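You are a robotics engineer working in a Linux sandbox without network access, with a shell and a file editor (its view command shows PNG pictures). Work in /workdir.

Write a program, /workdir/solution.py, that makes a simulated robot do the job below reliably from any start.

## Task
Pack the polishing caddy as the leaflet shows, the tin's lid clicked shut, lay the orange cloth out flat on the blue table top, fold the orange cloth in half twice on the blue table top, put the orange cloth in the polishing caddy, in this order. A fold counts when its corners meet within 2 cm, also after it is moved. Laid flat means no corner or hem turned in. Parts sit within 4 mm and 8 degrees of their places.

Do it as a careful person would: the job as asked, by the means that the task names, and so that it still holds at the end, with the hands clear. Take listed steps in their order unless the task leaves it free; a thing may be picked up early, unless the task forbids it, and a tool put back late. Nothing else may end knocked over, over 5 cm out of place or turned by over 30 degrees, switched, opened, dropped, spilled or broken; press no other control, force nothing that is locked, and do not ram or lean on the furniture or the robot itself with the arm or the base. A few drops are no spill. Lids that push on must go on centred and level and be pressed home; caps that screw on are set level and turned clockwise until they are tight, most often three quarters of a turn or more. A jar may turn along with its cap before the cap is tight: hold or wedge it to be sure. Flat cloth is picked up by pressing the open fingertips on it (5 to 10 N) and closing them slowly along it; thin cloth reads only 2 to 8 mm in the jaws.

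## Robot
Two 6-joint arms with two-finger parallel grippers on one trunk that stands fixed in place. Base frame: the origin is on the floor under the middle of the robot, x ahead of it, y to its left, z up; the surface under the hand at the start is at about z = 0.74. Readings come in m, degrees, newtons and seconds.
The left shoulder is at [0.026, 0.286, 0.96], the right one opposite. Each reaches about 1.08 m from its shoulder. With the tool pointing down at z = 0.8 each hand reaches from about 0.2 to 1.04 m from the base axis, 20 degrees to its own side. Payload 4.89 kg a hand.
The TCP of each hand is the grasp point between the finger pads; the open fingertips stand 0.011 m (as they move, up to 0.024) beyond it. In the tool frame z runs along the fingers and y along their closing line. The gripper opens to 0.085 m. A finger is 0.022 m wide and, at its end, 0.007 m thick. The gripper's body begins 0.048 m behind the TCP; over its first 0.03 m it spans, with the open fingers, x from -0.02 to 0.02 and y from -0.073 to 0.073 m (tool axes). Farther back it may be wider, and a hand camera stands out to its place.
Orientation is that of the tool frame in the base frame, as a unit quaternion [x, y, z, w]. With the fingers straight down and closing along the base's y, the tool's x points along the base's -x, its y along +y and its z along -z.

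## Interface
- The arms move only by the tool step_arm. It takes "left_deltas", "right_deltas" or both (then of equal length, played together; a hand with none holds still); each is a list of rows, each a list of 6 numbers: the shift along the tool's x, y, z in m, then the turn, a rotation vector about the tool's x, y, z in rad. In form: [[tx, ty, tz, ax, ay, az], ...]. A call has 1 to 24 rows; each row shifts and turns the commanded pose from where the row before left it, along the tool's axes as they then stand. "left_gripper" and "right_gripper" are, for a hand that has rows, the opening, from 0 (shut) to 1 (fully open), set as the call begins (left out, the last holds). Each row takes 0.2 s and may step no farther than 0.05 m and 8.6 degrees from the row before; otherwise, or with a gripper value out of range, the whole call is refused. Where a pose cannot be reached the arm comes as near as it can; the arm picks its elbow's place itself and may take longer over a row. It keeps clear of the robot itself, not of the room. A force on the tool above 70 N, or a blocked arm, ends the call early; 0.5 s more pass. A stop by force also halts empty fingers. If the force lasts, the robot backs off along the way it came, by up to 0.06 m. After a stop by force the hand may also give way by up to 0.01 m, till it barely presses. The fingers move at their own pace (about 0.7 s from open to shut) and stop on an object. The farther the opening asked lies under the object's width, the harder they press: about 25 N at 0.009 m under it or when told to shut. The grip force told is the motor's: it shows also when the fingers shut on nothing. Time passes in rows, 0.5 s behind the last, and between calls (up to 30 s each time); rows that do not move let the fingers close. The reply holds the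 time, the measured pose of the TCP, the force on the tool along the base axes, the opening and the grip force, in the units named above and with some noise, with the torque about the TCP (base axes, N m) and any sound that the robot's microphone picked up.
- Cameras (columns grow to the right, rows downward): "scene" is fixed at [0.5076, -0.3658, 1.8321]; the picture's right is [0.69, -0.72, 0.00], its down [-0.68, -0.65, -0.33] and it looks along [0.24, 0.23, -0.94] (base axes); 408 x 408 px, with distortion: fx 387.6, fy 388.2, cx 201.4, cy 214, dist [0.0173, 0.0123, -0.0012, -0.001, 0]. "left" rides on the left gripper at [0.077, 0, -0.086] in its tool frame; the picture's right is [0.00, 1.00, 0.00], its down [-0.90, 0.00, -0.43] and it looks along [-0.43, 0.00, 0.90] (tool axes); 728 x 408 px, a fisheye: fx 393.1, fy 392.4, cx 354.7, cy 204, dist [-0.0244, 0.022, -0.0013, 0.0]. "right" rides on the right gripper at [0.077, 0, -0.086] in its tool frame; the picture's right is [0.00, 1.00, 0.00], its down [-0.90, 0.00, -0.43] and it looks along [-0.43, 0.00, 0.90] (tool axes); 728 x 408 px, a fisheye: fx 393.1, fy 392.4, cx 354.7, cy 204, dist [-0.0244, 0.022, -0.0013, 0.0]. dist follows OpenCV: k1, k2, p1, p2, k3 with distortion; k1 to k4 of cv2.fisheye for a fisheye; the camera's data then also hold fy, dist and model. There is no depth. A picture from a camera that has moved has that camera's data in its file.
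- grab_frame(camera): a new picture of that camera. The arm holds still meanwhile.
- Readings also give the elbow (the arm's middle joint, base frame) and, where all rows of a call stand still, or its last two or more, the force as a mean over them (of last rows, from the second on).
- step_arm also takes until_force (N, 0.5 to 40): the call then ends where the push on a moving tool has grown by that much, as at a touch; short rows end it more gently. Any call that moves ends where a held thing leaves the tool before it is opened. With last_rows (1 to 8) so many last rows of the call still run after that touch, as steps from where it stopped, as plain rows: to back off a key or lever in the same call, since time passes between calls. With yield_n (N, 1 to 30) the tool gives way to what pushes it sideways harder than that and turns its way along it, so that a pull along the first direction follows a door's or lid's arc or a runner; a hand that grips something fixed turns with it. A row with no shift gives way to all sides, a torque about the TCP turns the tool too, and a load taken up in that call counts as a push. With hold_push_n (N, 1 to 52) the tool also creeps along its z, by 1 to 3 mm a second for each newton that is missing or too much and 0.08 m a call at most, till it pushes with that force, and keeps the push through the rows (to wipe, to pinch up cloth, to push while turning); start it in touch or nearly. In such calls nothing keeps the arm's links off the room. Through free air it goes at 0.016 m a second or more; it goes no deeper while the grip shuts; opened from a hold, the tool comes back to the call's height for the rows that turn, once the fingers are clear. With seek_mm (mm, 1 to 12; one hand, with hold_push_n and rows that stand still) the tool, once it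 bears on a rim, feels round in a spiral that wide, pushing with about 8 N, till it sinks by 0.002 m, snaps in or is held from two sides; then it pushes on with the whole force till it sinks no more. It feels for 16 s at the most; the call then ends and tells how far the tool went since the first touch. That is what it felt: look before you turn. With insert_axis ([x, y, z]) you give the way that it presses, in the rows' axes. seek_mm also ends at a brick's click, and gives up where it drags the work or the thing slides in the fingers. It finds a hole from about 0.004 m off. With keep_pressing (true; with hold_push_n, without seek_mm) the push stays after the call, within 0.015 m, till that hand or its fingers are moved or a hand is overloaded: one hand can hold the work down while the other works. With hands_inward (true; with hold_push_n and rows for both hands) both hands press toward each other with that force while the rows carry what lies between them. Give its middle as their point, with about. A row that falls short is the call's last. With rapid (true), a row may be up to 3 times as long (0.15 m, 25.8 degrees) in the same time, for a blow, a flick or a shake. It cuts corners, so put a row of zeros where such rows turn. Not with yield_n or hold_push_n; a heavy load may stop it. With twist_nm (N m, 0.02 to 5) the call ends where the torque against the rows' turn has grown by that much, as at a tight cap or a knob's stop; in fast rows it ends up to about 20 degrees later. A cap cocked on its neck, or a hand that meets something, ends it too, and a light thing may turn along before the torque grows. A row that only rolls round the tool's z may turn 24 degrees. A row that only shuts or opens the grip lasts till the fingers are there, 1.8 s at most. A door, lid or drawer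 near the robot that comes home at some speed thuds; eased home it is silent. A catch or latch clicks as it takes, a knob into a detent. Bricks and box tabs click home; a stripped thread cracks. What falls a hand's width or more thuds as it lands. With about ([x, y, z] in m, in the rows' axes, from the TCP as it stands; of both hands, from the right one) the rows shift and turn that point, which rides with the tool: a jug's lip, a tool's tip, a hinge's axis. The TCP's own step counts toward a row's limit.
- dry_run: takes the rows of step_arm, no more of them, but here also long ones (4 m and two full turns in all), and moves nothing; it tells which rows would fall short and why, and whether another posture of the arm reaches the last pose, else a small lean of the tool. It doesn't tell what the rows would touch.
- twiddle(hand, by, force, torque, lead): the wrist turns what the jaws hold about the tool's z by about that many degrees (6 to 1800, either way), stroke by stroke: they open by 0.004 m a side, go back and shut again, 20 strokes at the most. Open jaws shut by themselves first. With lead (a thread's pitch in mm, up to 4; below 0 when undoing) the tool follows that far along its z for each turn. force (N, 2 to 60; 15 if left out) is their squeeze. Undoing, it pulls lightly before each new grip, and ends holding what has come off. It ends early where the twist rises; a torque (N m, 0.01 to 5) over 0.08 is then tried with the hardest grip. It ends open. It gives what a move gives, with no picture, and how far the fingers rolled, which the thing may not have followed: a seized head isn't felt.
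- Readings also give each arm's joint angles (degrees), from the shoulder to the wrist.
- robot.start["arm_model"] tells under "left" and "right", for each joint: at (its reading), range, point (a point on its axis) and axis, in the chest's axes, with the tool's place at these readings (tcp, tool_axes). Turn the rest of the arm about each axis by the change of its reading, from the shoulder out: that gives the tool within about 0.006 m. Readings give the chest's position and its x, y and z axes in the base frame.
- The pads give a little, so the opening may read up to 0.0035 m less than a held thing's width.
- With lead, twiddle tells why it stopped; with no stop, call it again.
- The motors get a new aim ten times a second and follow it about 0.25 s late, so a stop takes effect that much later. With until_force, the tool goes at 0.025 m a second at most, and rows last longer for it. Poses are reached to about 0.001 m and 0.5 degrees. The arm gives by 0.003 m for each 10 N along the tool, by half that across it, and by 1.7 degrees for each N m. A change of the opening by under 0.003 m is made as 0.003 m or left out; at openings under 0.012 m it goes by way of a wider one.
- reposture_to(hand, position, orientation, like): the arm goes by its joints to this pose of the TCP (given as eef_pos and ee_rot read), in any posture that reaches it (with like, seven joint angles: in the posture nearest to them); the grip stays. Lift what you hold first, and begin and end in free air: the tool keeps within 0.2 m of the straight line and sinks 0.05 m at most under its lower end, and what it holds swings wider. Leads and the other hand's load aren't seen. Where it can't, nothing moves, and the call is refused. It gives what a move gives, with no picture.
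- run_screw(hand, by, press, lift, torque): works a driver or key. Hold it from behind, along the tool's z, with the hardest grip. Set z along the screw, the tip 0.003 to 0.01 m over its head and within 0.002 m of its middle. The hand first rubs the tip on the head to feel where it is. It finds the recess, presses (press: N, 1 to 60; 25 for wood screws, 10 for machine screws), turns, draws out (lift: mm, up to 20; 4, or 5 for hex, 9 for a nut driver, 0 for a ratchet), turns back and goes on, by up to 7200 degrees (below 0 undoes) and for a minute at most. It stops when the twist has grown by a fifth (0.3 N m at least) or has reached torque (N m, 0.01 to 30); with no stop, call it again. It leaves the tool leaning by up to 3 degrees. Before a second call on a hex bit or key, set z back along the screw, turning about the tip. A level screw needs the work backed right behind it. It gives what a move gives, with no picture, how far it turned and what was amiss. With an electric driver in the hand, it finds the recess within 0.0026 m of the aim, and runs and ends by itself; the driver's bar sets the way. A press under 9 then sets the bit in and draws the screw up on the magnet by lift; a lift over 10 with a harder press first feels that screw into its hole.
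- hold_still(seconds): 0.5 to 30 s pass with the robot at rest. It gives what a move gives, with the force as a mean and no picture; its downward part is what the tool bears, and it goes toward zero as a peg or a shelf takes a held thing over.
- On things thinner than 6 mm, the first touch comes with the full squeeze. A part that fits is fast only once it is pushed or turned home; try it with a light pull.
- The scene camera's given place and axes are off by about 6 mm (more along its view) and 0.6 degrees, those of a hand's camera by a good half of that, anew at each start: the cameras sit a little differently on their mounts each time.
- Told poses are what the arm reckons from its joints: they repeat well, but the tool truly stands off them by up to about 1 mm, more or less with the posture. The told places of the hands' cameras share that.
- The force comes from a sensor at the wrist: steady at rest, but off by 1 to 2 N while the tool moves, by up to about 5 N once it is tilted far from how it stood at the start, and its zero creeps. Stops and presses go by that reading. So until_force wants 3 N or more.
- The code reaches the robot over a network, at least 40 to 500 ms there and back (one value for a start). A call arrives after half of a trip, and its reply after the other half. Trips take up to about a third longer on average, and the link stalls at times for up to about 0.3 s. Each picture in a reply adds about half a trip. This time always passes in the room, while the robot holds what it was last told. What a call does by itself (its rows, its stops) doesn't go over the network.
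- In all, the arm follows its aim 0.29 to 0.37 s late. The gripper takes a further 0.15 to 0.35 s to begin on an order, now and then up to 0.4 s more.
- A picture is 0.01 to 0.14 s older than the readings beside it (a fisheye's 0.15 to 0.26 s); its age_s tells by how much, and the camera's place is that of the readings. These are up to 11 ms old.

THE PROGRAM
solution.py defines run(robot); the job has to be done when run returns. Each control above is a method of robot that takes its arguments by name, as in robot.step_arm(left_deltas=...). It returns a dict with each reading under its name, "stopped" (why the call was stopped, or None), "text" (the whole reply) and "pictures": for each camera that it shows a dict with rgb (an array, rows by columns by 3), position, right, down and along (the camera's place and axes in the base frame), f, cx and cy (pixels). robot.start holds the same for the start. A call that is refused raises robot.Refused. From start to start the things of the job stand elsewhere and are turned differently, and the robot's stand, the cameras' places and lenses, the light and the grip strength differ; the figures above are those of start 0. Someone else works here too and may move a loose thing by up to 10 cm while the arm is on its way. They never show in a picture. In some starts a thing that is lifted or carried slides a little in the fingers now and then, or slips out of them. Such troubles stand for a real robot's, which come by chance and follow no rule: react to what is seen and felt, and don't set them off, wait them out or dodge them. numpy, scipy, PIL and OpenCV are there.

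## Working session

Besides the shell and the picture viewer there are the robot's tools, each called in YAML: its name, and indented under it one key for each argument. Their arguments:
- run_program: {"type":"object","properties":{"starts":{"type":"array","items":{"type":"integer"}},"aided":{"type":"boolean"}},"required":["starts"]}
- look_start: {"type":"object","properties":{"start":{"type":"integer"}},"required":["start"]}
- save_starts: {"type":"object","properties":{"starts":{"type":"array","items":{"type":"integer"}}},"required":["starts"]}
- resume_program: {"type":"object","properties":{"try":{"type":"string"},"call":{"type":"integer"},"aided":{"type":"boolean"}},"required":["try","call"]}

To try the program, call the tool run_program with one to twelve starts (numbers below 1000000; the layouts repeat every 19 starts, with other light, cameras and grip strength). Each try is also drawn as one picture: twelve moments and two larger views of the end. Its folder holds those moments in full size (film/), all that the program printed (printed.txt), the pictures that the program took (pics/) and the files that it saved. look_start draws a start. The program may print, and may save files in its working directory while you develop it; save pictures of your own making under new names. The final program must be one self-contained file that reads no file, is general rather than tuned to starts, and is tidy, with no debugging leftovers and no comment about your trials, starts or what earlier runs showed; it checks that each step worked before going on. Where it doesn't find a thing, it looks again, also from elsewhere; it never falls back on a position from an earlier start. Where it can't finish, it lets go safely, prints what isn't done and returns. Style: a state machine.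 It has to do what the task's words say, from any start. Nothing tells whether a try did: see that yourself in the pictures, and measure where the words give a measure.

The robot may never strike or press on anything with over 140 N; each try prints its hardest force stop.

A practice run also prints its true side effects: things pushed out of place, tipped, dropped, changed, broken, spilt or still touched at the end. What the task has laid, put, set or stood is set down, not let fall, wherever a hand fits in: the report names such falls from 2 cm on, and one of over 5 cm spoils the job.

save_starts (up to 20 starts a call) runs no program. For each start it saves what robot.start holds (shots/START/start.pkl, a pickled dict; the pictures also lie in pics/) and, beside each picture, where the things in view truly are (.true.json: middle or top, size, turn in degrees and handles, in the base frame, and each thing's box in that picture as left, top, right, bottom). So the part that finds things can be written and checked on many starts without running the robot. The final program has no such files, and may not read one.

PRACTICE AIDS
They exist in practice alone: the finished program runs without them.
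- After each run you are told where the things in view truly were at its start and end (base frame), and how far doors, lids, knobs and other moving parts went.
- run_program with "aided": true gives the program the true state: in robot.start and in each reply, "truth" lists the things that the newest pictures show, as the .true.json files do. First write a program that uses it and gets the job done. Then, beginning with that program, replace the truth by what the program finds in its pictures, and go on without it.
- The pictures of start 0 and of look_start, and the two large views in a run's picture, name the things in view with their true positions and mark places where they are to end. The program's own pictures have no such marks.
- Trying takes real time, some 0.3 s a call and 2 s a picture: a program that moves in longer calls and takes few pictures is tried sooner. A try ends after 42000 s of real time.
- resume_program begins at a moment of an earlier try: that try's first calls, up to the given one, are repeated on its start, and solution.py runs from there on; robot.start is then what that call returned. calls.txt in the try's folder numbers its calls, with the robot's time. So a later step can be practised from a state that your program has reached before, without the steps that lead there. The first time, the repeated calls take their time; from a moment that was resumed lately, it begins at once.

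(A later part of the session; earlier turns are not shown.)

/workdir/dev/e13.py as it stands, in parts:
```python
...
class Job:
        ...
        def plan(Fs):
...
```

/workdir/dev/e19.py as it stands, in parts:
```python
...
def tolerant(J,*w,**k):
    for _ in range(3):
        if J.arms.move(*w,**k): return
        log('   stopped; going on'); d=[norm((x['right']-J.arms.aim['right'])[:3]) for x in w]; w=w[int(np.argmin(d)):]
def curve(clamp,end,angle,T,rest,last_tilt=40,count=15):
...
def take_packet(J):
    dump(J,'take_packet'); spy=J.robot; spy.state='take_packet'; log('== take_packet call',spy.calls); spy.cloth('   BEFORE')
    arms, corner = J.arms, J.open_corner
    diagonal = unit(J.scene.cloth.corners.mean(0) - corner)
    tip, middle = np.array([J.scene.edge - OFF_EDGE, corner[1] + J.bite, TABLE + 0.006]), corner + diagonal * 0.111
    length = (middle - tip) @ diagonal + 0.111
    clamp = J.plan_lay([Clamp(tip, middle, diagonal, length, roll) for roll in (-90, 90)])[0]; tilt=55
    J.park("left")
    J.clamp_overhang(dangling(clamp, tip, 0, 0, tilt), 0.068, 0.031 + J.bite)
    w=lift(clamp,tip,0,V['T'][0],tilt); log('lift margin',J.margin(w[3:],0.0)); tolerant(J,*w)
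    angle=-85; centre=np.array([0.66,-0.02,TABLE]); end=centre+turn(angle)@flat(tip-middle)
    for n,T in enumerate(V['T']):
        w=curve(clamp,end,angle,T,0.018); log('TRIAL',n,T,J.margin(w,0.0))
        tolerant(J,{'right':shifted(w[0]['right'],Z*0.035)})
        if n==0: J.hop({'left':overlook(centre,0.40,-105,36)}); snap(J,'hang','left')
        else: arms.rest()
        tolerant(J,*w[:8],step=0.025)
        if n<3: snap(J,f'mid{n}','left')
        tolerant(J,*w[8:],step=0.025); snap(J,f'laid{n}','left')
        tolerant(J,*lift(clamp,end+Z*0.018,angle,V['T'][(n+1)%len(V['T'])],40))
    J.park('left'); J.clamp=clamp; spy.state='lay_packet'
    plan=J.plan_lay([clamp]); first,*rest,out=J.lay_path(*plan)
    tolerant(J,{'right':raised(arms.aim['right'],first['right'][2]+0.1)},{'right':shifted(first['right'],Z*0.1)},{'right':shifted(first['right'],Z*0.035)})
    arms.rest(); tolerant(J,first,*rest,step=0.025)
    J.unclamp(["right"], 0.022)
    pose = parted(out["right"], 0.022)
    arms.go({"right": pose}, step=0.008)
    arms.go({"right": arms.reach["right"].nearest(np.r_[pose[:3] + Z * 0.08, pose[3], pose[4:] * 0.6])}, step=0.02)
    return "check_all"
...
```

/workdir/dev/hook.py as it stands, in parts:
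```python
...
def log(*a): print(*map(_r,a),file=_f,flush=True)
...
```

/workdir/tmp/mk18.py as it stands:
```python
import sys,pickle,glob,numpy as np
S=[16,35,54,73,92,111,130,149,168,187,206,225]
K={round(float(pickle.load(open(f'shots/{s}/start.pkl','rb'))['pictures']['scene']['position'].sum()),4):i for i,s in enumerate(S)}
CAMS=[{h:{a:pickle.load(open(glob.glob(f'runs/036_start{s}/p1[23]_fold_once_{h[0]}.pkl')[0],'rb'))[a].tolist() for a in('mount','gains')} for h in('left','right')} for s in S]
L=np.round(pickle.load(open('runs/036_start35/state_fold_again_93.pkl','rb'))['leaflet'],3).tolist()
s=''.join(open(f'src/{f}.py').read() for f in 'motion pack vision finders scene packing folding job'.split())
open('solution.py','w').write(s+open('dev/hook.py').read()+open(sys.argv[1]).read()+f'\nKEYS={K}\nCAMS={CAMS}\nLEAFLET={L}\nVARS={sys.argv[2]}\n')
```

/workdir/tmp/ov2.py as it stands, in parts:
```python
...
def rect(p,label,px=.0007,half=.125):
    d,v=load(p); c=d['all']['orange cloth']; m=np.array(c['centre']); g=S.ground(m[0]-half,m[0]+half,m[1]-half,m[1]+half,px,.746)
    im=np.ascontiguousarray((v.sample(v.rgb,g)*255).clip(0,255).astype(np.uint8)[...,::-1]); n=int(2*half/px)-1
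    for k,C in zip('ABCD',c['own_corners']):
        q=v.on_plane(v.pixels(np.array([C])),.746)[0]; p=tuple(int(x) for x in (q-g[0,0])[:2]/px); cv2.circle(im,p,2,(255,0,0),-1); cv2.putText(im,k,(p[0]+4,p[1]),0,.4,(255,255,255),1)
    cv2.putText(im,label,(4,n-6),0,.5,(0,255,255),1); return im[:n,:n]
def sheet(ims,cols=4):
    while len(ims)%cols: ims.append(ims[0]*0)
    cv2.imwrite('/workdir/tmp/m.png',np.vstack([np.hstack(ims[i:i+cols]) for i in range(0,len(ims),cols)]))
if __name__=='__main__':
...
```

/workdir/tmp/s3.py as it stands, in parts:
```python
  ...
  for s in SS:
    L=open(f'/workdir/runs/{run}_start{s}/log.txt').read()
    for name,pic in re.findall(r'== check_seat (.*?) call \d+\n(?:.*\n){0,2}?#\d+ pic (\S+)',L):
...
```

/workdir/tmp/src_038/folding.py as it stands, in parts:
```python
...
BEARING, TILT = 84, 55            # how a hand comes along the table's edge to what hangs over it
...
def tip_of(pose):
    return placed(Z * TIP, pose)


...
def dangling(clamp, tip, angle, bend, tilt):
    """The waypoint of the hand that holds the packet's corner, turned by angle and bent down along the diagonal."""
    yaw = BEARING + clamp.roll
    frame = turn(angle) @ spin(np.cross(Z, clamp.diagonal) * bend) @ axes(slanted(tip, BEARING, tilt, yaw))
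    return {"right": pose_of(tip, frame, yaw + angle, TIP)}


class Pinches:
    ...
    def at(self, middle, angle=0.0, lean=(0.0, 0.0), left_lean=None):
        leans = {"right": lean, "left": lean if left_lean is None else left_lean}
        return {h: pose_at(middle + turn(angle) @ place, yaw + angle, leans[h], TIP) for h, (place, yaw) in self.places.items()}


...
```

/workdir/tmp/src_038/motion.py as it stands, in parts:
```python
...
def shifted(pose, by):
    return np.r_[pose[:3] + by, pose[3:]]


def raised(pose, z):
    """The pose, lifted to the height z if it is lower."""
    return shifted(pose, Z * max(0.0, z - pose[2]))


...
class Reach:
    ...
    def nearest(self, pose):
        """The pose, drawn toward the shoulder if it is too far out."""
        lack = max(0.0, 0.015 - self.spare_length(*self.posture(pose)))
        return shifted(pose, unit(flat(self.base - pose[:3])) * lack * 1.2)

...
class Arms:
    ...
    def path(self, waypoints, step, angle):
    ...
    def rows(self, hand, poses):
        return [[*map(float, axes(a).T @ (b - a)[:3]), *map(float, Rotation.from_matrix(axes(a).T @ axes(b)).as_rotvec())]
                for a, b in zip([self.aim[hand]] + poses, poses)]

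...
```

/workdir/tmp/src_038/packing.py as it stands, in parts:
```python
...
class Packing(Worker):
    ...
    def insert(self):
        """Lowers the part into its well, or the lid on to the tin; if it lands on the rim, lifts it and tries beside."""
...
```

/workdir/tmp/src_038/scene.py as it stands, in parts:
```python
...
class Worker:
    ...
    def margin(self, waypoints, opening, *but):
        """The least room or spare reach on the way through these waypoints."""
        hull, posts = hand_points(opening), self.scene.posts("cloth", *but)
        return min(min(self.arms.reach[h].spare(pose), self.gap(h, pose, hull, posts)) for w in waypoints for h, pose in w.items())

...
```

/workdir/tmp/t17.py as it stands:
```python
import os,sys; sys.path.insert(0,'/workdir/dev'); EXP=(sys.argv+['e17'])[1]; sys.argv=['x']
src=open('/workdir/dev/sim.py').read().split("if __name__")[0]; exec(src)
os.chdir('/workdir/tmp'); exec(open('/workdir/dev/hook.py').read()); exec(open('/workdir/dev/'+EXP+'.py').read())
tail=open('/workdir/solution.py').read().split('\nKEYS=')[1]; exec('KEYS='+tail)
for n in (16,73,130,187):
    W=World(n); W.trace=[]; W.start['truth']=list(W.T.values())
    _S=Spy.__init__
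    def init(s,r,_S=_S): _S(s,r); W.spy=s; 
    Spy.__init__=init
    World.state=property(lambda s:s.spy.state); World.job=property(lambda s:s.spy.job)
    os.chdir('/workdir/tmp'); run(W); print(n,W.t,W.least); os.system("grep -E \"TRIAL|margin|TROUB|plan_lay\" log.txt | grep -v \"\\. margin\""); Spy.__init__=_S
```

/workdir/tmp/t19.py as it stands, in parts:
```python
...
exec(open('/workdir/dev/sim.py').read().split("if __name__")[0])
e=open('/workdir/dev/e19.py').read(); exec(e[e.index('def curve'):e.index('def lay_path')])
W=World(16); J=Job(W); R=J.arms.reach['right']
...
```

```bash
cd /workdir && python3 - <<'EOF'
p='/workdir/dev/e19.py'; s=open(p).read()
s=s.replace("""    tolerant(J,{'right':raised(arms.aim['right'],first['right'][2]+0.1)},{'right':shifted(first['right'],Z*0.1)},{'right':shifted(first['right'],Z*0.035)})
""","""    a,b=tip_of(arms.aim['right']),tip_of(first['right']); B=V['T'][0]['B']
    w=[dangling(clamp,at(a+(b-a)*t,b[2]+0.06+0.06*np.sin(np.pi*t)**0.5),angle+(plan[1]-angle)*t,B,TILT) for t in np.linspace(0,1,12)]
    log('carry margin',J.margin(w,0.0)); tolerant(J,*[{'right':arms.reach['right'].nearest(x['right'])} for x in w],{'right':shifted(first['right'],Z*0.035)})
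""")
open(p,'w').write(s)
def T(B,*v): return [dict(B=B,**x) for x in v]
a=dict(p=2); b=dict(p=1.5); c=dict(p=2,d3=0,dm=0.04); i=dict(p=2,chi=25); j=dict(p=2,chi=-25); k=dict(p=2.8,d3=0.01); h=dict(p=1.5,hold=0.3); e=dict(p=1.5,d3=0,dm=0.03)
V=[dict(T=T(15,b,c,i,j,k)),dict(T=T(15,c,k,j,b,i)),dict(T=T(15,k,i,b,c,j)),
   dict(T=T(60,a,b,c,k,i)),dict(T=T(60,b,c,a,j,k)),dict(T=T(60,c,k,b,a,e)),
   dict(T=T(90,a,b,c,h,k)),dict(T=T(90,b,a,h,e,j)),dict(T=T(90,e,k,j,a,b)),
   dict(T=T(110,b,a,e,k,i)),dict(T=T(110,a,b,i,k,c)),dict(T=T(110,k,e,b,a,c))]
open('/workdir/tmp/v19.txt','w').write(repr(V))
EOF
python3 tmp/mk18.py dev/e19.py "$(cat tmp/v19.txt)" && sed -i 's/(16,73,130,187)/(73,130,187,206)/' tmp/t17.py && python3 tmp/t17.py e19 2>&1 | tail -42; rm -f tmp/p[0-9][0-9]_*
```

```text
   . plan_lay 90 -152.0 40 12
carry margin 0.0996
   . plan_lay 90 -234.0 40 12
lift margin 0.0939
TRIAL 0 {'B': 60, 'p': 2} 0.0736
TRIAL 1 {'B': 60, 'p': 1.5} 0.0736
TRIAL 2 {'B': 60, 'p': 2, 'd3': 0, 'dm': 0.04} 0.0723
TRIAL 3 {'B': 60, 'p': 2.8, 'd3': 0.01} 0.0866
TRIAL 4 {'B': 60, 'p': 2, 'chi': 25} 0.0607
   . plan_lay 90 -234.0 40 12
carry margin 0.135
   . plan_lay 90 -234.0 40 12
lift margin 0.0567
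TRIAL 0 {'B': 90, 'p': 2} 0.0489
TRIAL 1 {'B': 90, 'p': 1.5} 0.0474
TRIAL 2 {'B': 90, 'p': 2, 'd3': 0, 'dm': 0.04} 0.0474
TRIAL 3 {'B': 90, 'p': 1.5, 'hold': 0.3} 0.0474
TRIAL 4 {'B': 90, 'p': 2.8, 'd3': 0.01} 0.0604
   . plan_lay 90 -234.0 40 12
carry margin 0.1104
   . plan_lay 90 -152.0 40 12
lift margin 0.0743
TRIAL 0 {'B': 110, 'p': 1.5} 0.0396
TRIAL 1 {'B': 110, 'p': 2} 0.0396
TRIAL 2 {'B': 110, 'p': 1.5, 'd3': 0, 'dm': 0.03} 0.039
TRIAL 3 {'B': 110, 'p': 2.8, 'd3': 0.01} 0.0378
TRIAL 4 {'B': 110, 'p': 2, 'chi': 25} 0.0145
   . plan_lay 90 -152.0 40 12
carry margin 0.0996
   . plan_lay 90 -152.0 40 12
lift margin 0.0742
TRIAL 0 {'B': 110, 'p': 2} 0.0396
TRIAL 1 {'B': 110, 'p': 1.5} 0.0396
TRIAL 2 {'B': 110, 'p': 2, 'chi': 25} 0.0145
TRIAL 3 {'B': 110, 'p': 2.8, 'd3': 0.01} 0.0377
TRIAL 4 {'B': 110, 'p': 2, 'd3': 0, 'dm': 0.04} 0.0396
   . plan_lay 90 -152.0 40 12
carry margin 0.0996
73 319.40000000000015 (np.float64(0.032), 'lay_packet', 'right')
130 327.40000000000003 (np.float64(0.032), 'lay_packet', 'right')
187 329.2000000000001 (np.float64(0.049), 'fold_again', 'left')
206 329.80000000000007 (np.float64(0.049), 'fold_again', 'left')
```

run_program:
  starts: [16,35,54,73,92,111,130,149,168,187,206,225]
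  aided: true

```text
start 16: the program ran to its end; ended at 365 s after 165 calls; force stops 0; side effects: none; picture: runs/041_start16/film.png
truly, at the start (base frame, m): polishing caddy middle [0.789, -0.351, 0.755], turned 21.0 degrees; wax tin middle [0.74, 0.288, 0.757], turned -71.0 degrees; polish bottle middle [0.84, 0.263, 0.788], turned -67.0 degrees; tire shine bottle middle [0.956, 0.225, 0.783], turned 150.0 degrees; glass cleaner bottle middle [0.62, 0.373, 0.778], turned 99.0 degrees; wax tin lid middle [0.595, 0.231, 0.746], turned -145.0 degrees; orange cloth middle [0.658, 0.021, 0.743], its own corners [[0.52, 0.133, 0.741], [0.546, -0.173, 0.747], [0.639, 0.113, 0.742], [0.827, 0.153, 0.741]], 64% lying open; blue table top top [0.86, -0.02, 0.74], turned -90.0 degrees; polishing caddy top [0.801, -0.383, 0.744], turned 21.0 degrees
truly, at the end (base frame, m): polishing caddy middle [0.789, -0.351, 0.755], turned 21.0 degrees; wax tin middle [0.74, 0.553, 0.757], turned -66.0 degrees; polish bottle middle [0.84, 0.547, 0.788], turned -71.0 degrees; tire shine bottle middle [0.956, 0.225, 0.783], turned 150.0 degrees; glass cleaner bottle middle [0.635, 0.559, 0.778], turned 62.0 degrees; wax tin lid middle [0.595, 0.551, 0.746], turned -154.0 degrees; orange cloth middle [0.796, -0.389, 0.749], its own corners [[0.711, -0.332, 0.75], [0.712, -0.329, 0.748], [0.698, -0.34, 0.747], [0.697, -0.34, 0.745]], 28% lying open; blue table top top [0.86, -0.02, 0.74], turned -90.0 degrees; polishing caddy top [0.801, -0.383, 0.744], turned 21.0 degrees; caddy leaflet middle [1.102, -0.24, 0.873], turned -102.0 degrees

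start 35: the program ran to its end; ended at 367 s after 165 calls; force stops 0; side effects: none; picture: runs/041_start35/film.png
truly, at the start (base frame, m): polishing caddy middle [0.789, -0.351, 0.755], turned 21.0 degrees; wax tin middle [0.74, 0.288, 0.757], turned -71.0 degrees; polish bottle middle [0.84, 0.263, 0.788], turned -67.0 degrees; tire shine bottle middle [0.956, 0.225, 0.783], turned 150.0 degrees; glass cleaner bottle middle [0.62, 0.373, 0.778], turned 99.0 degrees; wax tin lid middle [0.595, 0.231, 0.746], turned -145.0 degrees; orange cloth middle [0.658, 0.021, 0.743], its own corners [[0.52, 0.133, 0.741], [0.546, -0.173, 0.747], [0.639, 0.113, 0.742], [0.827, 0.153, 0.741]], 64% lying open; blue table top top [0.86, -0.02, 0.74], turned -90.0 degrees; polishing caddy top [0.801, -0.383, 0.744], turned 21.0 degrees
truly, at the end (base frame, m): polishing caddy middle [0.789, -0.351, 0.755], turned 21.0 degrees; tire shine bottle middle [0.956, 0.225, 0.783], turned 150.0 degrees; orange cloth middle [0.795, -0.385, 0.75], its own corners [[0.708, -0.331, 0.75], [0.704, -0.333, 0.748], [0.704, -0.334, 0.746], [0.698, -0.339, 0.745]], 27% lying open; blue table top top [0.86, -0.02, 0.74], turned -90.0 degrees; polishing caddy top [0.801, -0.383, 0.744], turned 21.0 degrees; caddy leaflet middle [1.102, -0.24, 0.873], turned -102.0 degrees

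start 54: the program ran to its end; ended at 346 s after 165 calls; force stops 0; side effects: none; picture: runs/041_start54/film.png
truly, at the start (base frame, m): polishing caddy middle [0.788, -0.352, 0.755], turned 21.0 degrees; wax tin middle [0.74, 0.288, 0.757], turned -71.0 degrees; polish bottle middle [0.84, 0.262, 0.788], turned -67.0 degrees; tire shine bottle middle [0.957, 0.225, 0.783], turned 150.0 degrees; glass cleaner bottle middle [0.621, 0.373, 0.778], turned 99.0 degrees; wax tin lid middle [0.595, 0.231, 0.746], turned -145.0 degrees; orange cloth middle [0.658, 0.02, 0.743], its own corners [[0.52, 0.133, 0.741], [0.546, -0.174, 0.747], [0.639, 0.113, 0.742], [0.828, 0.153, 0.741]], 64% lying open; blue table top top [0.86, -0.02, 0.74], turned -90.0 degrees; polishing caddy top [0.801, -0.383, 0.744], turned 21.0 degrees
truly, at the end (base frame, m): polishing caddy middle [0.788, -0.352, 0.755], turned 21.0 degrees; wax tin middle [0.74, 0.554, 0.757], turned -63.0 degrees; polish bottle middle [0.839, 0.546, 0.788], turned -65.0 degrees; tire shine bottle middle [0.957, 0.225, 0.783], turned 150.0 degrees; orange cloth middle [0.788, -0.386, 0.756], its own corners [[0.702, -0.342, 0.749], [0.698, -0.344, 0.745], [0.709, -0.334, 0.746], [0.711, -0.342, 0.745]], 21% lying open; blue table top top [0.86, -0.02, 0.74], turned -90.0 degrees; polishing caddy top [0.801, -0.383, 0.744], turned 21.0 degrees; caddy leaflet middle [1.102, -0.241, 0.873], turned -102.0 degrees

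start 73: the program ran to its end; ended at 319 s after 166 calls; force stops 0; side effects: none; picture: runs/041_start73/film.png
truly, at the start (base frame, m): polishing caddy middle [0.788, -0.352, 0.755], turned 21.0 degrees; wax tin middle [0.74, 0.288, 0.757], turned -71.0 degrees; polish bottle middle [0.84, 0.262, 0.788], turned -67.0 degrees; tire shine bottle middle [0.957, 0.225, 0.783], turned 150.0 degrees; glass cleaner bottle middle [0.621, 0.373, 0.778], turned 99.0 degrees; wax tin lid middle [0.595, 0.231, 0.746], turned -145.0 degrees; orange cloth middle [0.658, 0.02, 0.743], its own corners [[0.52, 0.133, 0.741], [0.546, -0.174, 0.747], [0.639, 0.113, 0.742], [0.828, 0.153, 0.741]], 64% lying open; blue table top top [0.86, -0.02, 0.74], turned -90.0 degrees; polishing caddy top [0.801, -0.383, 0.744], turned 21.0 degrees
truly, at the end (base frame, m): polishing caddy middle [0.788, -0.352, 0.755], turned 21.0 degrees; polish bottle middle [0.839, 0.548, 0.788], turned -65.0 degrees; tire shine bottle middle [0.957, 0.225, 0.783], turned 150.0 degrees; orange cloth middle [0.807, -0.389, 0.749], its own corners [[0.902, -0.41, 0.751], [0.908, -0.411, 0.748], [0.915, -0.41, 0.747], [0.912, -0.418, 0.745]], 28% lying open; blue table top top [0.86, -0.02, 0.74], turned -90.0 degrees; polishing caddy top [0.801, -0.383, 0.744], turned 21.0 degrees; caddy leaflet middle [1.102, -0.241, 0.873], turned -102.0 degrees

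start 92: the program ran to its end; ended at 365 s after 166 calls; force stops 0; side effects: none; picture: runs/041_start92/film.png
truly, at the start (base frame, m): polishing caddy middle [0.789, -0.351, 0.755], turned 21.0 degrees; wax tin middle [0.74, 0.288, 0.757], turned -71.0 degrees; polish bottle middle [0.84, 0.263, 0.788], turned -67.0 degrees; tire shine bottle middle [0.956, 0.225, 0.783], turned 150.0 degrees; glass cleaner bottle middle [0.62, 0.373, 0.778], turned 99.0 degrees; wax tin lid middle [0.595, 0.231, 0.746], turned -145.0 degrees; orange cloth middle [0.658, 0.021, 0.743], its own corners [[0.52, 0.133, 0.741], [0.546, -0.173, 0.747], [0.639, 0.113, 0.742], [0.827, 0.153, 0.741]], 64% lying open; blue table top top [0.86, -0.02, 0.74], turned -90.0 degrees; polishing caddy top [0.801, -0.383, 0.744], turned 21.0 degrees
truly, at the end (base frame, m): polishing caddy middle [0.789, -0.351, 0.755], turned 21.0 degrees; wax tin middle [0.741, 0.555, 0.757], turned -82.0 degrees; polish bottle middle [0.84, 0.549, 0.788], turned -66.0 degrees; tire shine bottle middle [0.956, 0.225, 0.783], turned 150.0 degrees; wax tin lid middle [0.595, 0.553, 0.746], turned -149.0 degrees; orange cloth middle [0.803, -0.395, 0.748], its own corners [[0.906, -0.414, 0.75], [0.906, -0.421, 0.749], [0.907, -0.42, 0.747], [0.906, -0.421, 0.746]], 27% lying open; blue table top top [0.86, -0.02, 0.74], turned -90.0 degrees; polishing caddy top [0.801, -0.383, 0.744], turned 21.0 degrees; caddy leaflet middle [1.102, -0.24, 0.873], turned -102.0 degrees

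start 111: the program ran to its end; ended at 327 s after 166 calls; force stops 0; side effects: none; picture: runs/041_start111/film.png
truly, at the start (base frame, m): polishing caddy middle [0.789, -0.351, 0.755], turned 21.0 degrees; wax tin middle [0.74, 0.288, 0.757], turned -71.0 degrees; polish bottle middle [0.84, 0.263, 0.788], turned -67.0 degrees; tire shine bottle middle [0.956, 0.225, 0.783], turned 150.0 degrees; glass cleaner bottle middle [0.62, 0.373, 0.778], turned 99.0 degrees; wax tin lid middle [0.595, 0.231, 0.746], turned -145.0 degrees; orange cloth middle [0.658, 0.021, 0.743], its own corners [[0.52, 0.133, 0.741], [0.546, -0.173, 0.747], [0.639, 0.113, 0.742], [0.827, 0.153, 0.741]], 64% lying open; blue table top top [0.86, -0.02, 0.74], turned -90.0 degrees; polishing caddy top [0.801, -0.383, 0.744], turned 21.0 degrees
truly, at the end (base frame, m): polishing caddy middle [0.789, -0.351, 0.755], turned 21.0 degrees; wax tin middle [0.74, 0.554, 0.757], turned -80.0 degrees; polish bottle middle [0.839, 0.545, 0.788], turned -68.0 degrees; tire shine bottle middle [0.956, 0.225, 0.783], turned 150.0 degrees; orange cloth middle [0.803, -0.395, 0.749], its own corners [[0.903, -0.41, 0.75], [0.905, -0.411, 0.748], [0.908, -0.421, 0.748], [0.906, -0.426, 0.747]], 28% lying open; blue table top top [0.86, -0.02, 0.74], turned -90.0 degrees; polishing caddy top [0.801, -0.383, 0.744], turned 21.0 degrees; caddy leaflet middle [1.102, -0.24, 0.873], turned -102.0 degrees

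start 130: the program ran to its end; ended at 388 s after 167 calls; force stops 0; side effects: none; picture: runs/041_start130/film.png
truly, at the start (base frame, m): polishing caddy middle [0.788, -0.352, 0.755], turned 21.0 degrees; wax tin middle [0.74, 0.288, 0.757], turned -71.0 degrees; polish bottle middle [0.84, 0.262, 0.788], turned -67.0 degrees; tire shine bottle middle [0.957, 0.225, 0.783], turned 150.0 degrees; glass cleaner bottle middle [0.621, 0.373, 0.778], turned 99.0 degrees; wax tin lid middle [0.595, 0.231, 0.746], turned -145.0 degrees; orange cloth middle [0.658, 0.02, 0.743], its own corners [[0.52, 0.133, 0.741], [0.546, -0.174, 0.747], [0.639, 0.113, 0.742], [0.828, 0.153, 0.741]], 64% lying open; blue table top top [0.86, -0.02, 0.74], turned -90.0 degrees; polishing caddy top [0.801, -0.383, 0.744], turned 21.0 degrees
truly, at the end (base frame, m): polishing caddy middle [0.788, -0.352, 0.755], turned 21.0 degrees; tire shine bottle middle [0.957, 0.225, 0.783], turned 150.0 degrees; orange cloth middle [0.803, -0.391, 0.75], its own corners [[0.823, -0.469, 0.752], [0.842, -0.457, 0.762], [0.841, -0.447, 0.77], [0.856, -0.445, 0.773]], 21% lying open; blue table top top [0.86, -0.02, 0.74], turned -90.0 degrees; polishing caddy top [0.801, -0.383, 0.744], turned 21.0 degrees; caddy leaflet middle [1.102, -0.241, 0.873], turned -102.0 degrees

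start 149: the program ran to its end; ended at 330 s after 166 calls; force stops 0; side effects: none; picture: runs/041_start149/film.png
truly, at the start (base frame, m): polishing caddy middle [0.788, -0.352, 0.755], turned 21.0 degrees; wax tin middle [0.74, 0.288, 0.757], turned -71.0 degrees; polish bottle middle [0.84, 0.262, 0.788], turned -67.0 degrees; tire shine bottle middle [0.957, 0.225, 0.783], turned 150.0 degrees; glass cleaner bottle middle [0.621, 0.373, 0.778], turned 99.0 degrees; wax tin lid middle [0.595, 0.231, 0.746], turned -145.0 degrees; orange cloth middle [0.658, 0.02, 0.743], its own corners [[0.52, 0.133, 0.741], [0.546, -0.174, 0.747], [0.639, 0.113, 0.742], [0.828, 0.153, 0.741]], 64% lying open; blue table top top [0.86, -0.02, 0.74], turned -90.0 degrees; polishing caddy top [0.801, -0.383, 0.744], turned 21.0 degrees
truly, at the end (base frame, m): polishing caddy middle [0.788, -0.352, 0.755], turned 21.0 degrees; wax tin middle [0.74, 0.556, 0.757], turned -79.0 degrees; polish bottle middle [0.84, 0.551, 0.788], turned -65.0 degrees; tire shine bottle middle [0.957, 0.225, 0.783], turned 150.0 degrees; glass cleaner bottle middle [0.634, 0.562, 0.778], turned 53.0 degrees; wax tin lid middle [0.594, 0.555, 0.746], turned -151.0 degrees; orange cloth middle [0.799, -0.384, 0.751], its own corners [[0.881, -0.372, 0.751], [0.874, -0.355, 0.757], [0.864, -0.355, 0.774], [0.849, -0.281, 0.745]], 25% lying open; blue table top top [0.86, -0.02, 0.74], turned -90.0 degrees; polishing caddy top [0.801, -0.383, 0.744], turned 21.0 degrees; caddy leaflet middle [1.102, -0.241, 0.873], turned -102.0 degrees

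start 168: the program ran to its end; ended at 380 s after 165 calls; force stops 0; side effects: none; picture: runs/041_start168/film.png
truly, at the start (base frame, m): polishing caddy middle [0.788, -0.352, 0.755], turned 21.0 degrees; wax tin middle [0.74, 0.288, 0.757], turned -71.0 degrees; polish bottle middle [0.84, 0.262, 0.788], turned -67.0 degrees; tire shine bottle middle [0.957, 0.225, 0.783], turned 150.0 degrees; glass cleaner bottle middle [0.621, 0.373, 0.778], turned 99.0 degrees; wax tin lid middle [0.595, 0.231, 0.746], turned -145.0 degrees; orange cloth middle [0.658, 0.02, 0.743], its own corners [[0.52, 0.133, 0.741], [0.546, -0.174, 0.747], [0.639, 0.113, 0.742], [0.828, 0.153, 0.741]], 64% lying open; blue table top top [0.86, -0.02, 0.74], turned -90.0 degrees; polishing caddy top [0.801, -0.383, 0.744], turned 21.0 degrees
truly, at the end (base frame, m): polishing caddy middle [0.788, -0.352, 0.755], turned 21.0 degrees; wax tin middle [0.74, 0.554, 0.757], turned -64.0 degrees; polish bottle middle [0.839, 0.547, 0.788], turned -69.0 degrees; tire shine bottle middle [0.957, 0.225, 0.783], turned 150.0 degrees; wax tin lid middle [0.594, 0.552, 0.746], turned -152.0 degrees; orange cloth middle [0.809, -0.382, 0.748], its own corners [[0.839, -0.285, 0.75], [0.836, -0.284, 0.749], [0.845, -0.28, 0.747], [0.849, -0.277, 0.746]], 28% lying open; blue table top top [0.86, -0.02, 0.74], turned -90.0 degrees; polishing caddy top [0.801, -0.383, 0.744], turned 21.0 degrees; caddy leaflet middle [1.102, -0.241, 0.873], turned -102.0 degrees

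start 187: the program ran to its end; ended at 360 s after 166 calls; force stops 0; side effects: none; picture: runs/041_start187/film.png
truly, at the start (base frame, m): polishing caddy middle [0.788, -0.352, 0.755], turned 21.0 degrees; wax tin middle [0.74, 0.288, 0.757], turned -71.0 degrees; polish bottle middle [0.84, 0.262, 0.788], turned -67.0 degrees; tire shine bottle middle [0.957, 0.225, 0.783], turned 150.0 degrees; glass cleaner bottle middle [0.621, 0.373, 0.778], turned 99.0 degrees; wax tin lid middle [0.595, 0.231, 0.746], turned -145.0 degrees; orange cloth middle [0.658, 0.02, 0.743], its own corners [[0.52, 0.133, 0.741], [0.546, -0.174, 0.747], [0.639, 0.113, 0.742], [0.828, 0.153, 0.741]], 64% lying open; blue table top top [0.86, -0.02, 0.74], turned -90.0 degrees; polishing caddy top [0.801, -0.383, 0.744], turned 21.0 degrees
truly, at the end (base frame, m): polishing caddy middle [0.788, -0.352, 0.755], turned 21.0 degrees; tire shine bottle middle [0.957, 0.225, 0.783], turned 150.0 degrees; orange cloth middle [0.812, -0.383, 0.752], its own corners [[0.892, -0.385, 0.758], [0.876, -0.349, 0.777], [0.872, -0.353, 0.777], [0.866, -0.324, 0.781]], 21% lying open; blue table top top [0.86, -0.02, 0.74], turned -90.0 degrees; polishing caddy top [0.801, -0.383, 0.744], turned 21.0 degrees; caddy leaflet middle [1.102, -0.241, 0.873], turned -102.0 degrees

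start 206: the program ran to its end; ended at 399 s after 166 calls; force stops 0; side effects: none; picture: runs/041_start206/film.png
truly, at the start (base frame, m): polishing caddy middle [0.789, -0.351, 0.755], turned 21.0 degrees; wax tin middle [0.74, 0.288, 0.757], turned -71.0 degrees; polish bottle middle [0.84, 0.263, 0.788], turned -67.0 degrees; tire shine bottle middle [0.956, 0.225, 0.783], turned 150.0 degrees; glass cleaner bottle middle [0.62, 0.373, 0.778], turned 99.0 degrees; wax tin lid middle [0.595, 0.231, 0.746], turned -145.0 degrees; orange cloth middle [0.658, 0.021, 0.743], its own corners [[0.52, 0.133, 0.741], [0.546, -0.173, 0.747], [0.639, 0.113, 0.742], [0.827, 0.153, 0.741]], 64% lying open; blue table top top [0.86, -0.02, 0.74], turned -90.0 degrees; polishing caddy top [0.801, -0.383, 0.744], turned 21.0 degrees
truly, at the end (base frame, m): polishing caddy middle [0.789, -0.351, 0.755], turned 21.0 degrees; tire shine bottle middle [0.956, 0.225, 0.783], turned 150.0 degrees; orange cloth middle [0.818, -0.37, 0.753], its own corners [[0.835, -0.287, 0.751], [0.826, -0.287, 0.749], [0.827, -0.28, 0.747], [0.857, -0.27, 0.752]], 22% lying open; blue table top top [0.86, -0.02, 0.74], turned -90.0 degrees; polishing caddy top [0.801, -0.383, 0.744], turned 21.0 degrees; caddy leaflet middle [1.102, -0.24, 0.873], turned -102.0 degrees

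start 225: the program ran to its end; ended at 329 s after 167 calls; force stops 0; side effects: none; picture: runs/041_start225/film.png
truly, at the start (base frame, m): polishing caddy middle [0.788, -0.352, 0.755], turned 21.0 degrees; wax tin middle [0.74, 0.288, 0.757], turned -71.0 degrees; polish bottle middle [0.84, 0.262, 0.788], turned -67.0 degrees; tire shine bottle middle [0.957, 0.225, 0.783], turned 150.0 degrees; glass cleaner bottle middle [0.621, 0.373, 0.778], turned 99.0 degrees; wax tin lid middle [0.595, 0.231, 0.746], turned -145.0 degrees; orange cloth middle [0.658, 0.02, 0.743], its own corners [[0.52, 0.133, 0.741], [0.546, -0.174, 0.747], [0.639, 0.113, 0.742], [0.828, 0.153, 0.741]], 64% lying open; blue table top top [0.86, -0.02, 0.74], turned -90.0 degrees; polishing caddy top [0.801, -0.383, 0.744], turned 21.0 degrees
truly, at the end (base frame, m): polishing caddy middle [0.788, -0.352, 0.755], turned 21.0 degrees; wax tin middle [0.74, 0.556, 0.757], turned -74.0 degrees; polish bottle middle [0.84, 0.55, 0.788], turned -66.0 degrees; tire shine bottle middle [0.957, 0.225, 0.783], turned 150.0 degrees; glass cleaner bottle middle [0.636, 0.56, 0.778], turned 57.0 degrees; wax tin lid middle [0.595, 0.557, 0.746], turned -155.0 degrees; orange cloth middle [0.832, -0.394, 0.753], its own corners [[0.844, -0.471, 0.758], [0.919, -0.402, 0.772], [0.93, -0.427, 0.77], [0.929, -0.424, 0.745]], 25% lying open; blue table top top [0.86, -0.02, 0.74], turned -90.0 degrees; polishing caddy top [0.801, -0.383, 0.744], turned 21.0 degrees; caddy leaflet middle [1.102, -0.241, 0.873], turned -102.0 degrees
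```

```bash
cd /workdir && cat > tmp/lay41.py <<'EOF'
import sys,glob,re; sys.path.insert(0,'/workdir/tmp')
from ov2 import *
run=sys.argv[1]; rows=[]
for s in sys.argv[2:]:
    L=open(f'/workdir/runs/{run}_start{s}/log.txt').read(); T=re.findall(r'TRIAL (\d) (\{.*\})',L); g=re.findall(r'SNAP (?:laid\d|end) .*top ([\d.]+) gap (\d+)',L); b=re.findall(r'BEFORE.*gap (\d+)',L)
    print(s,'before',b,g,L.count('stopped; going'))
    ims=[]
    for n,t in T:
        p=glob.glob(f'/workdir/runs/{run}_start{s}/p*_laid{n}_l.pkl')[0]
        ims.append(rect(p,s+' '+re.sub("[{}': ]",'',t),px=.0008))
    ims.append(rect(glob.glob(f'/workdir/runs/{run}_start{s}/p*_end_r.pkl')[0],'end',px=.0008))
    rows.append(np.hstack(ims))
cv2.imwrite('/workdir/tmp/m.png',np.vstack(rows))
EOF
python3 tmp/lay41.py 041 130 149 168 187 206 225; cp tmp/m.png tmp/m2.png; python3 tmp/lay41.py 041 16 35 54 73 92 111
```

```text
130 before ['14'] [('0.786', '11'), ('0.792', '10'), ('0.787', '10'), ('0.786', '10'), ('0.784', '10'), ('0.775', '45')] 0
149 before ['8'] [('0.794', '7'), ('0.782', '8'), ('0.784', '7'), ('0.78', '7'), ('0.784', '8'), ('0.788', '96')] 0
168 before ['8'] [('0.788', '8'), ('0.787', '8'), ('0.786', '8'), ('0.786', '8'), ('0.786', '9'), ('0.763', '15')] 0
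187 before ['11'] [('0.789', '6'), ('0.783', '5'), ('0.791', '6'), ('0.78', '5'), ('0.783', '6'), ('0.781', '70')] 0
206 before ['17'] [('0.786', '23'), ('0.786', '24'), ('0.789', '24'), ('0.789', '26'), ('0.786', '27'), ('0.783', '35')] 0
225 before ['12'] [('0.782', '16'), ('0.789', '16'), ('0.782', '15'), ('0.784', '16'), ('0.784', '17'), ('0.779', '102')] 0
16 before ['16'] [('0.78', '13'), ('0.78', '13'), ('0.78', '12'), ('0.78', '13'), ('0.78', '12'), ('0.765', '18')] 0
35 before ['9'] [('0.778', '7'), ('0.784', '7'), ('0.78', '7'), ('0.779', '7'), ('0.778', '8'), ('0.766', '13')] 0
54 before ['13'] [('0.786', '17'), ('0.785', '17'), ('0.785', '17'), ('0.785', '16'), ('0.785', '17'), ('0.783', '14')] 0
73 before ['9'] [('0.782', '7'), ('0.782', '7'), ('0.783', '7'), ('0.785', '7'), ('0.782', '7'), ('0.763', '14')] 0
92 before ['9'] [('0.784', '13'), ('0.784', '13'), ('0.784', '13'), ('0.784', '14'), ('0.785', '14'), ('0.767', '8')] 0
111 before ['9'] [('0.787', '14'), ('0.786', '14'), ('0.786', '14'), ('0.786', '15'), ('0.785', '14'), ('0.767', '16')] 0
```

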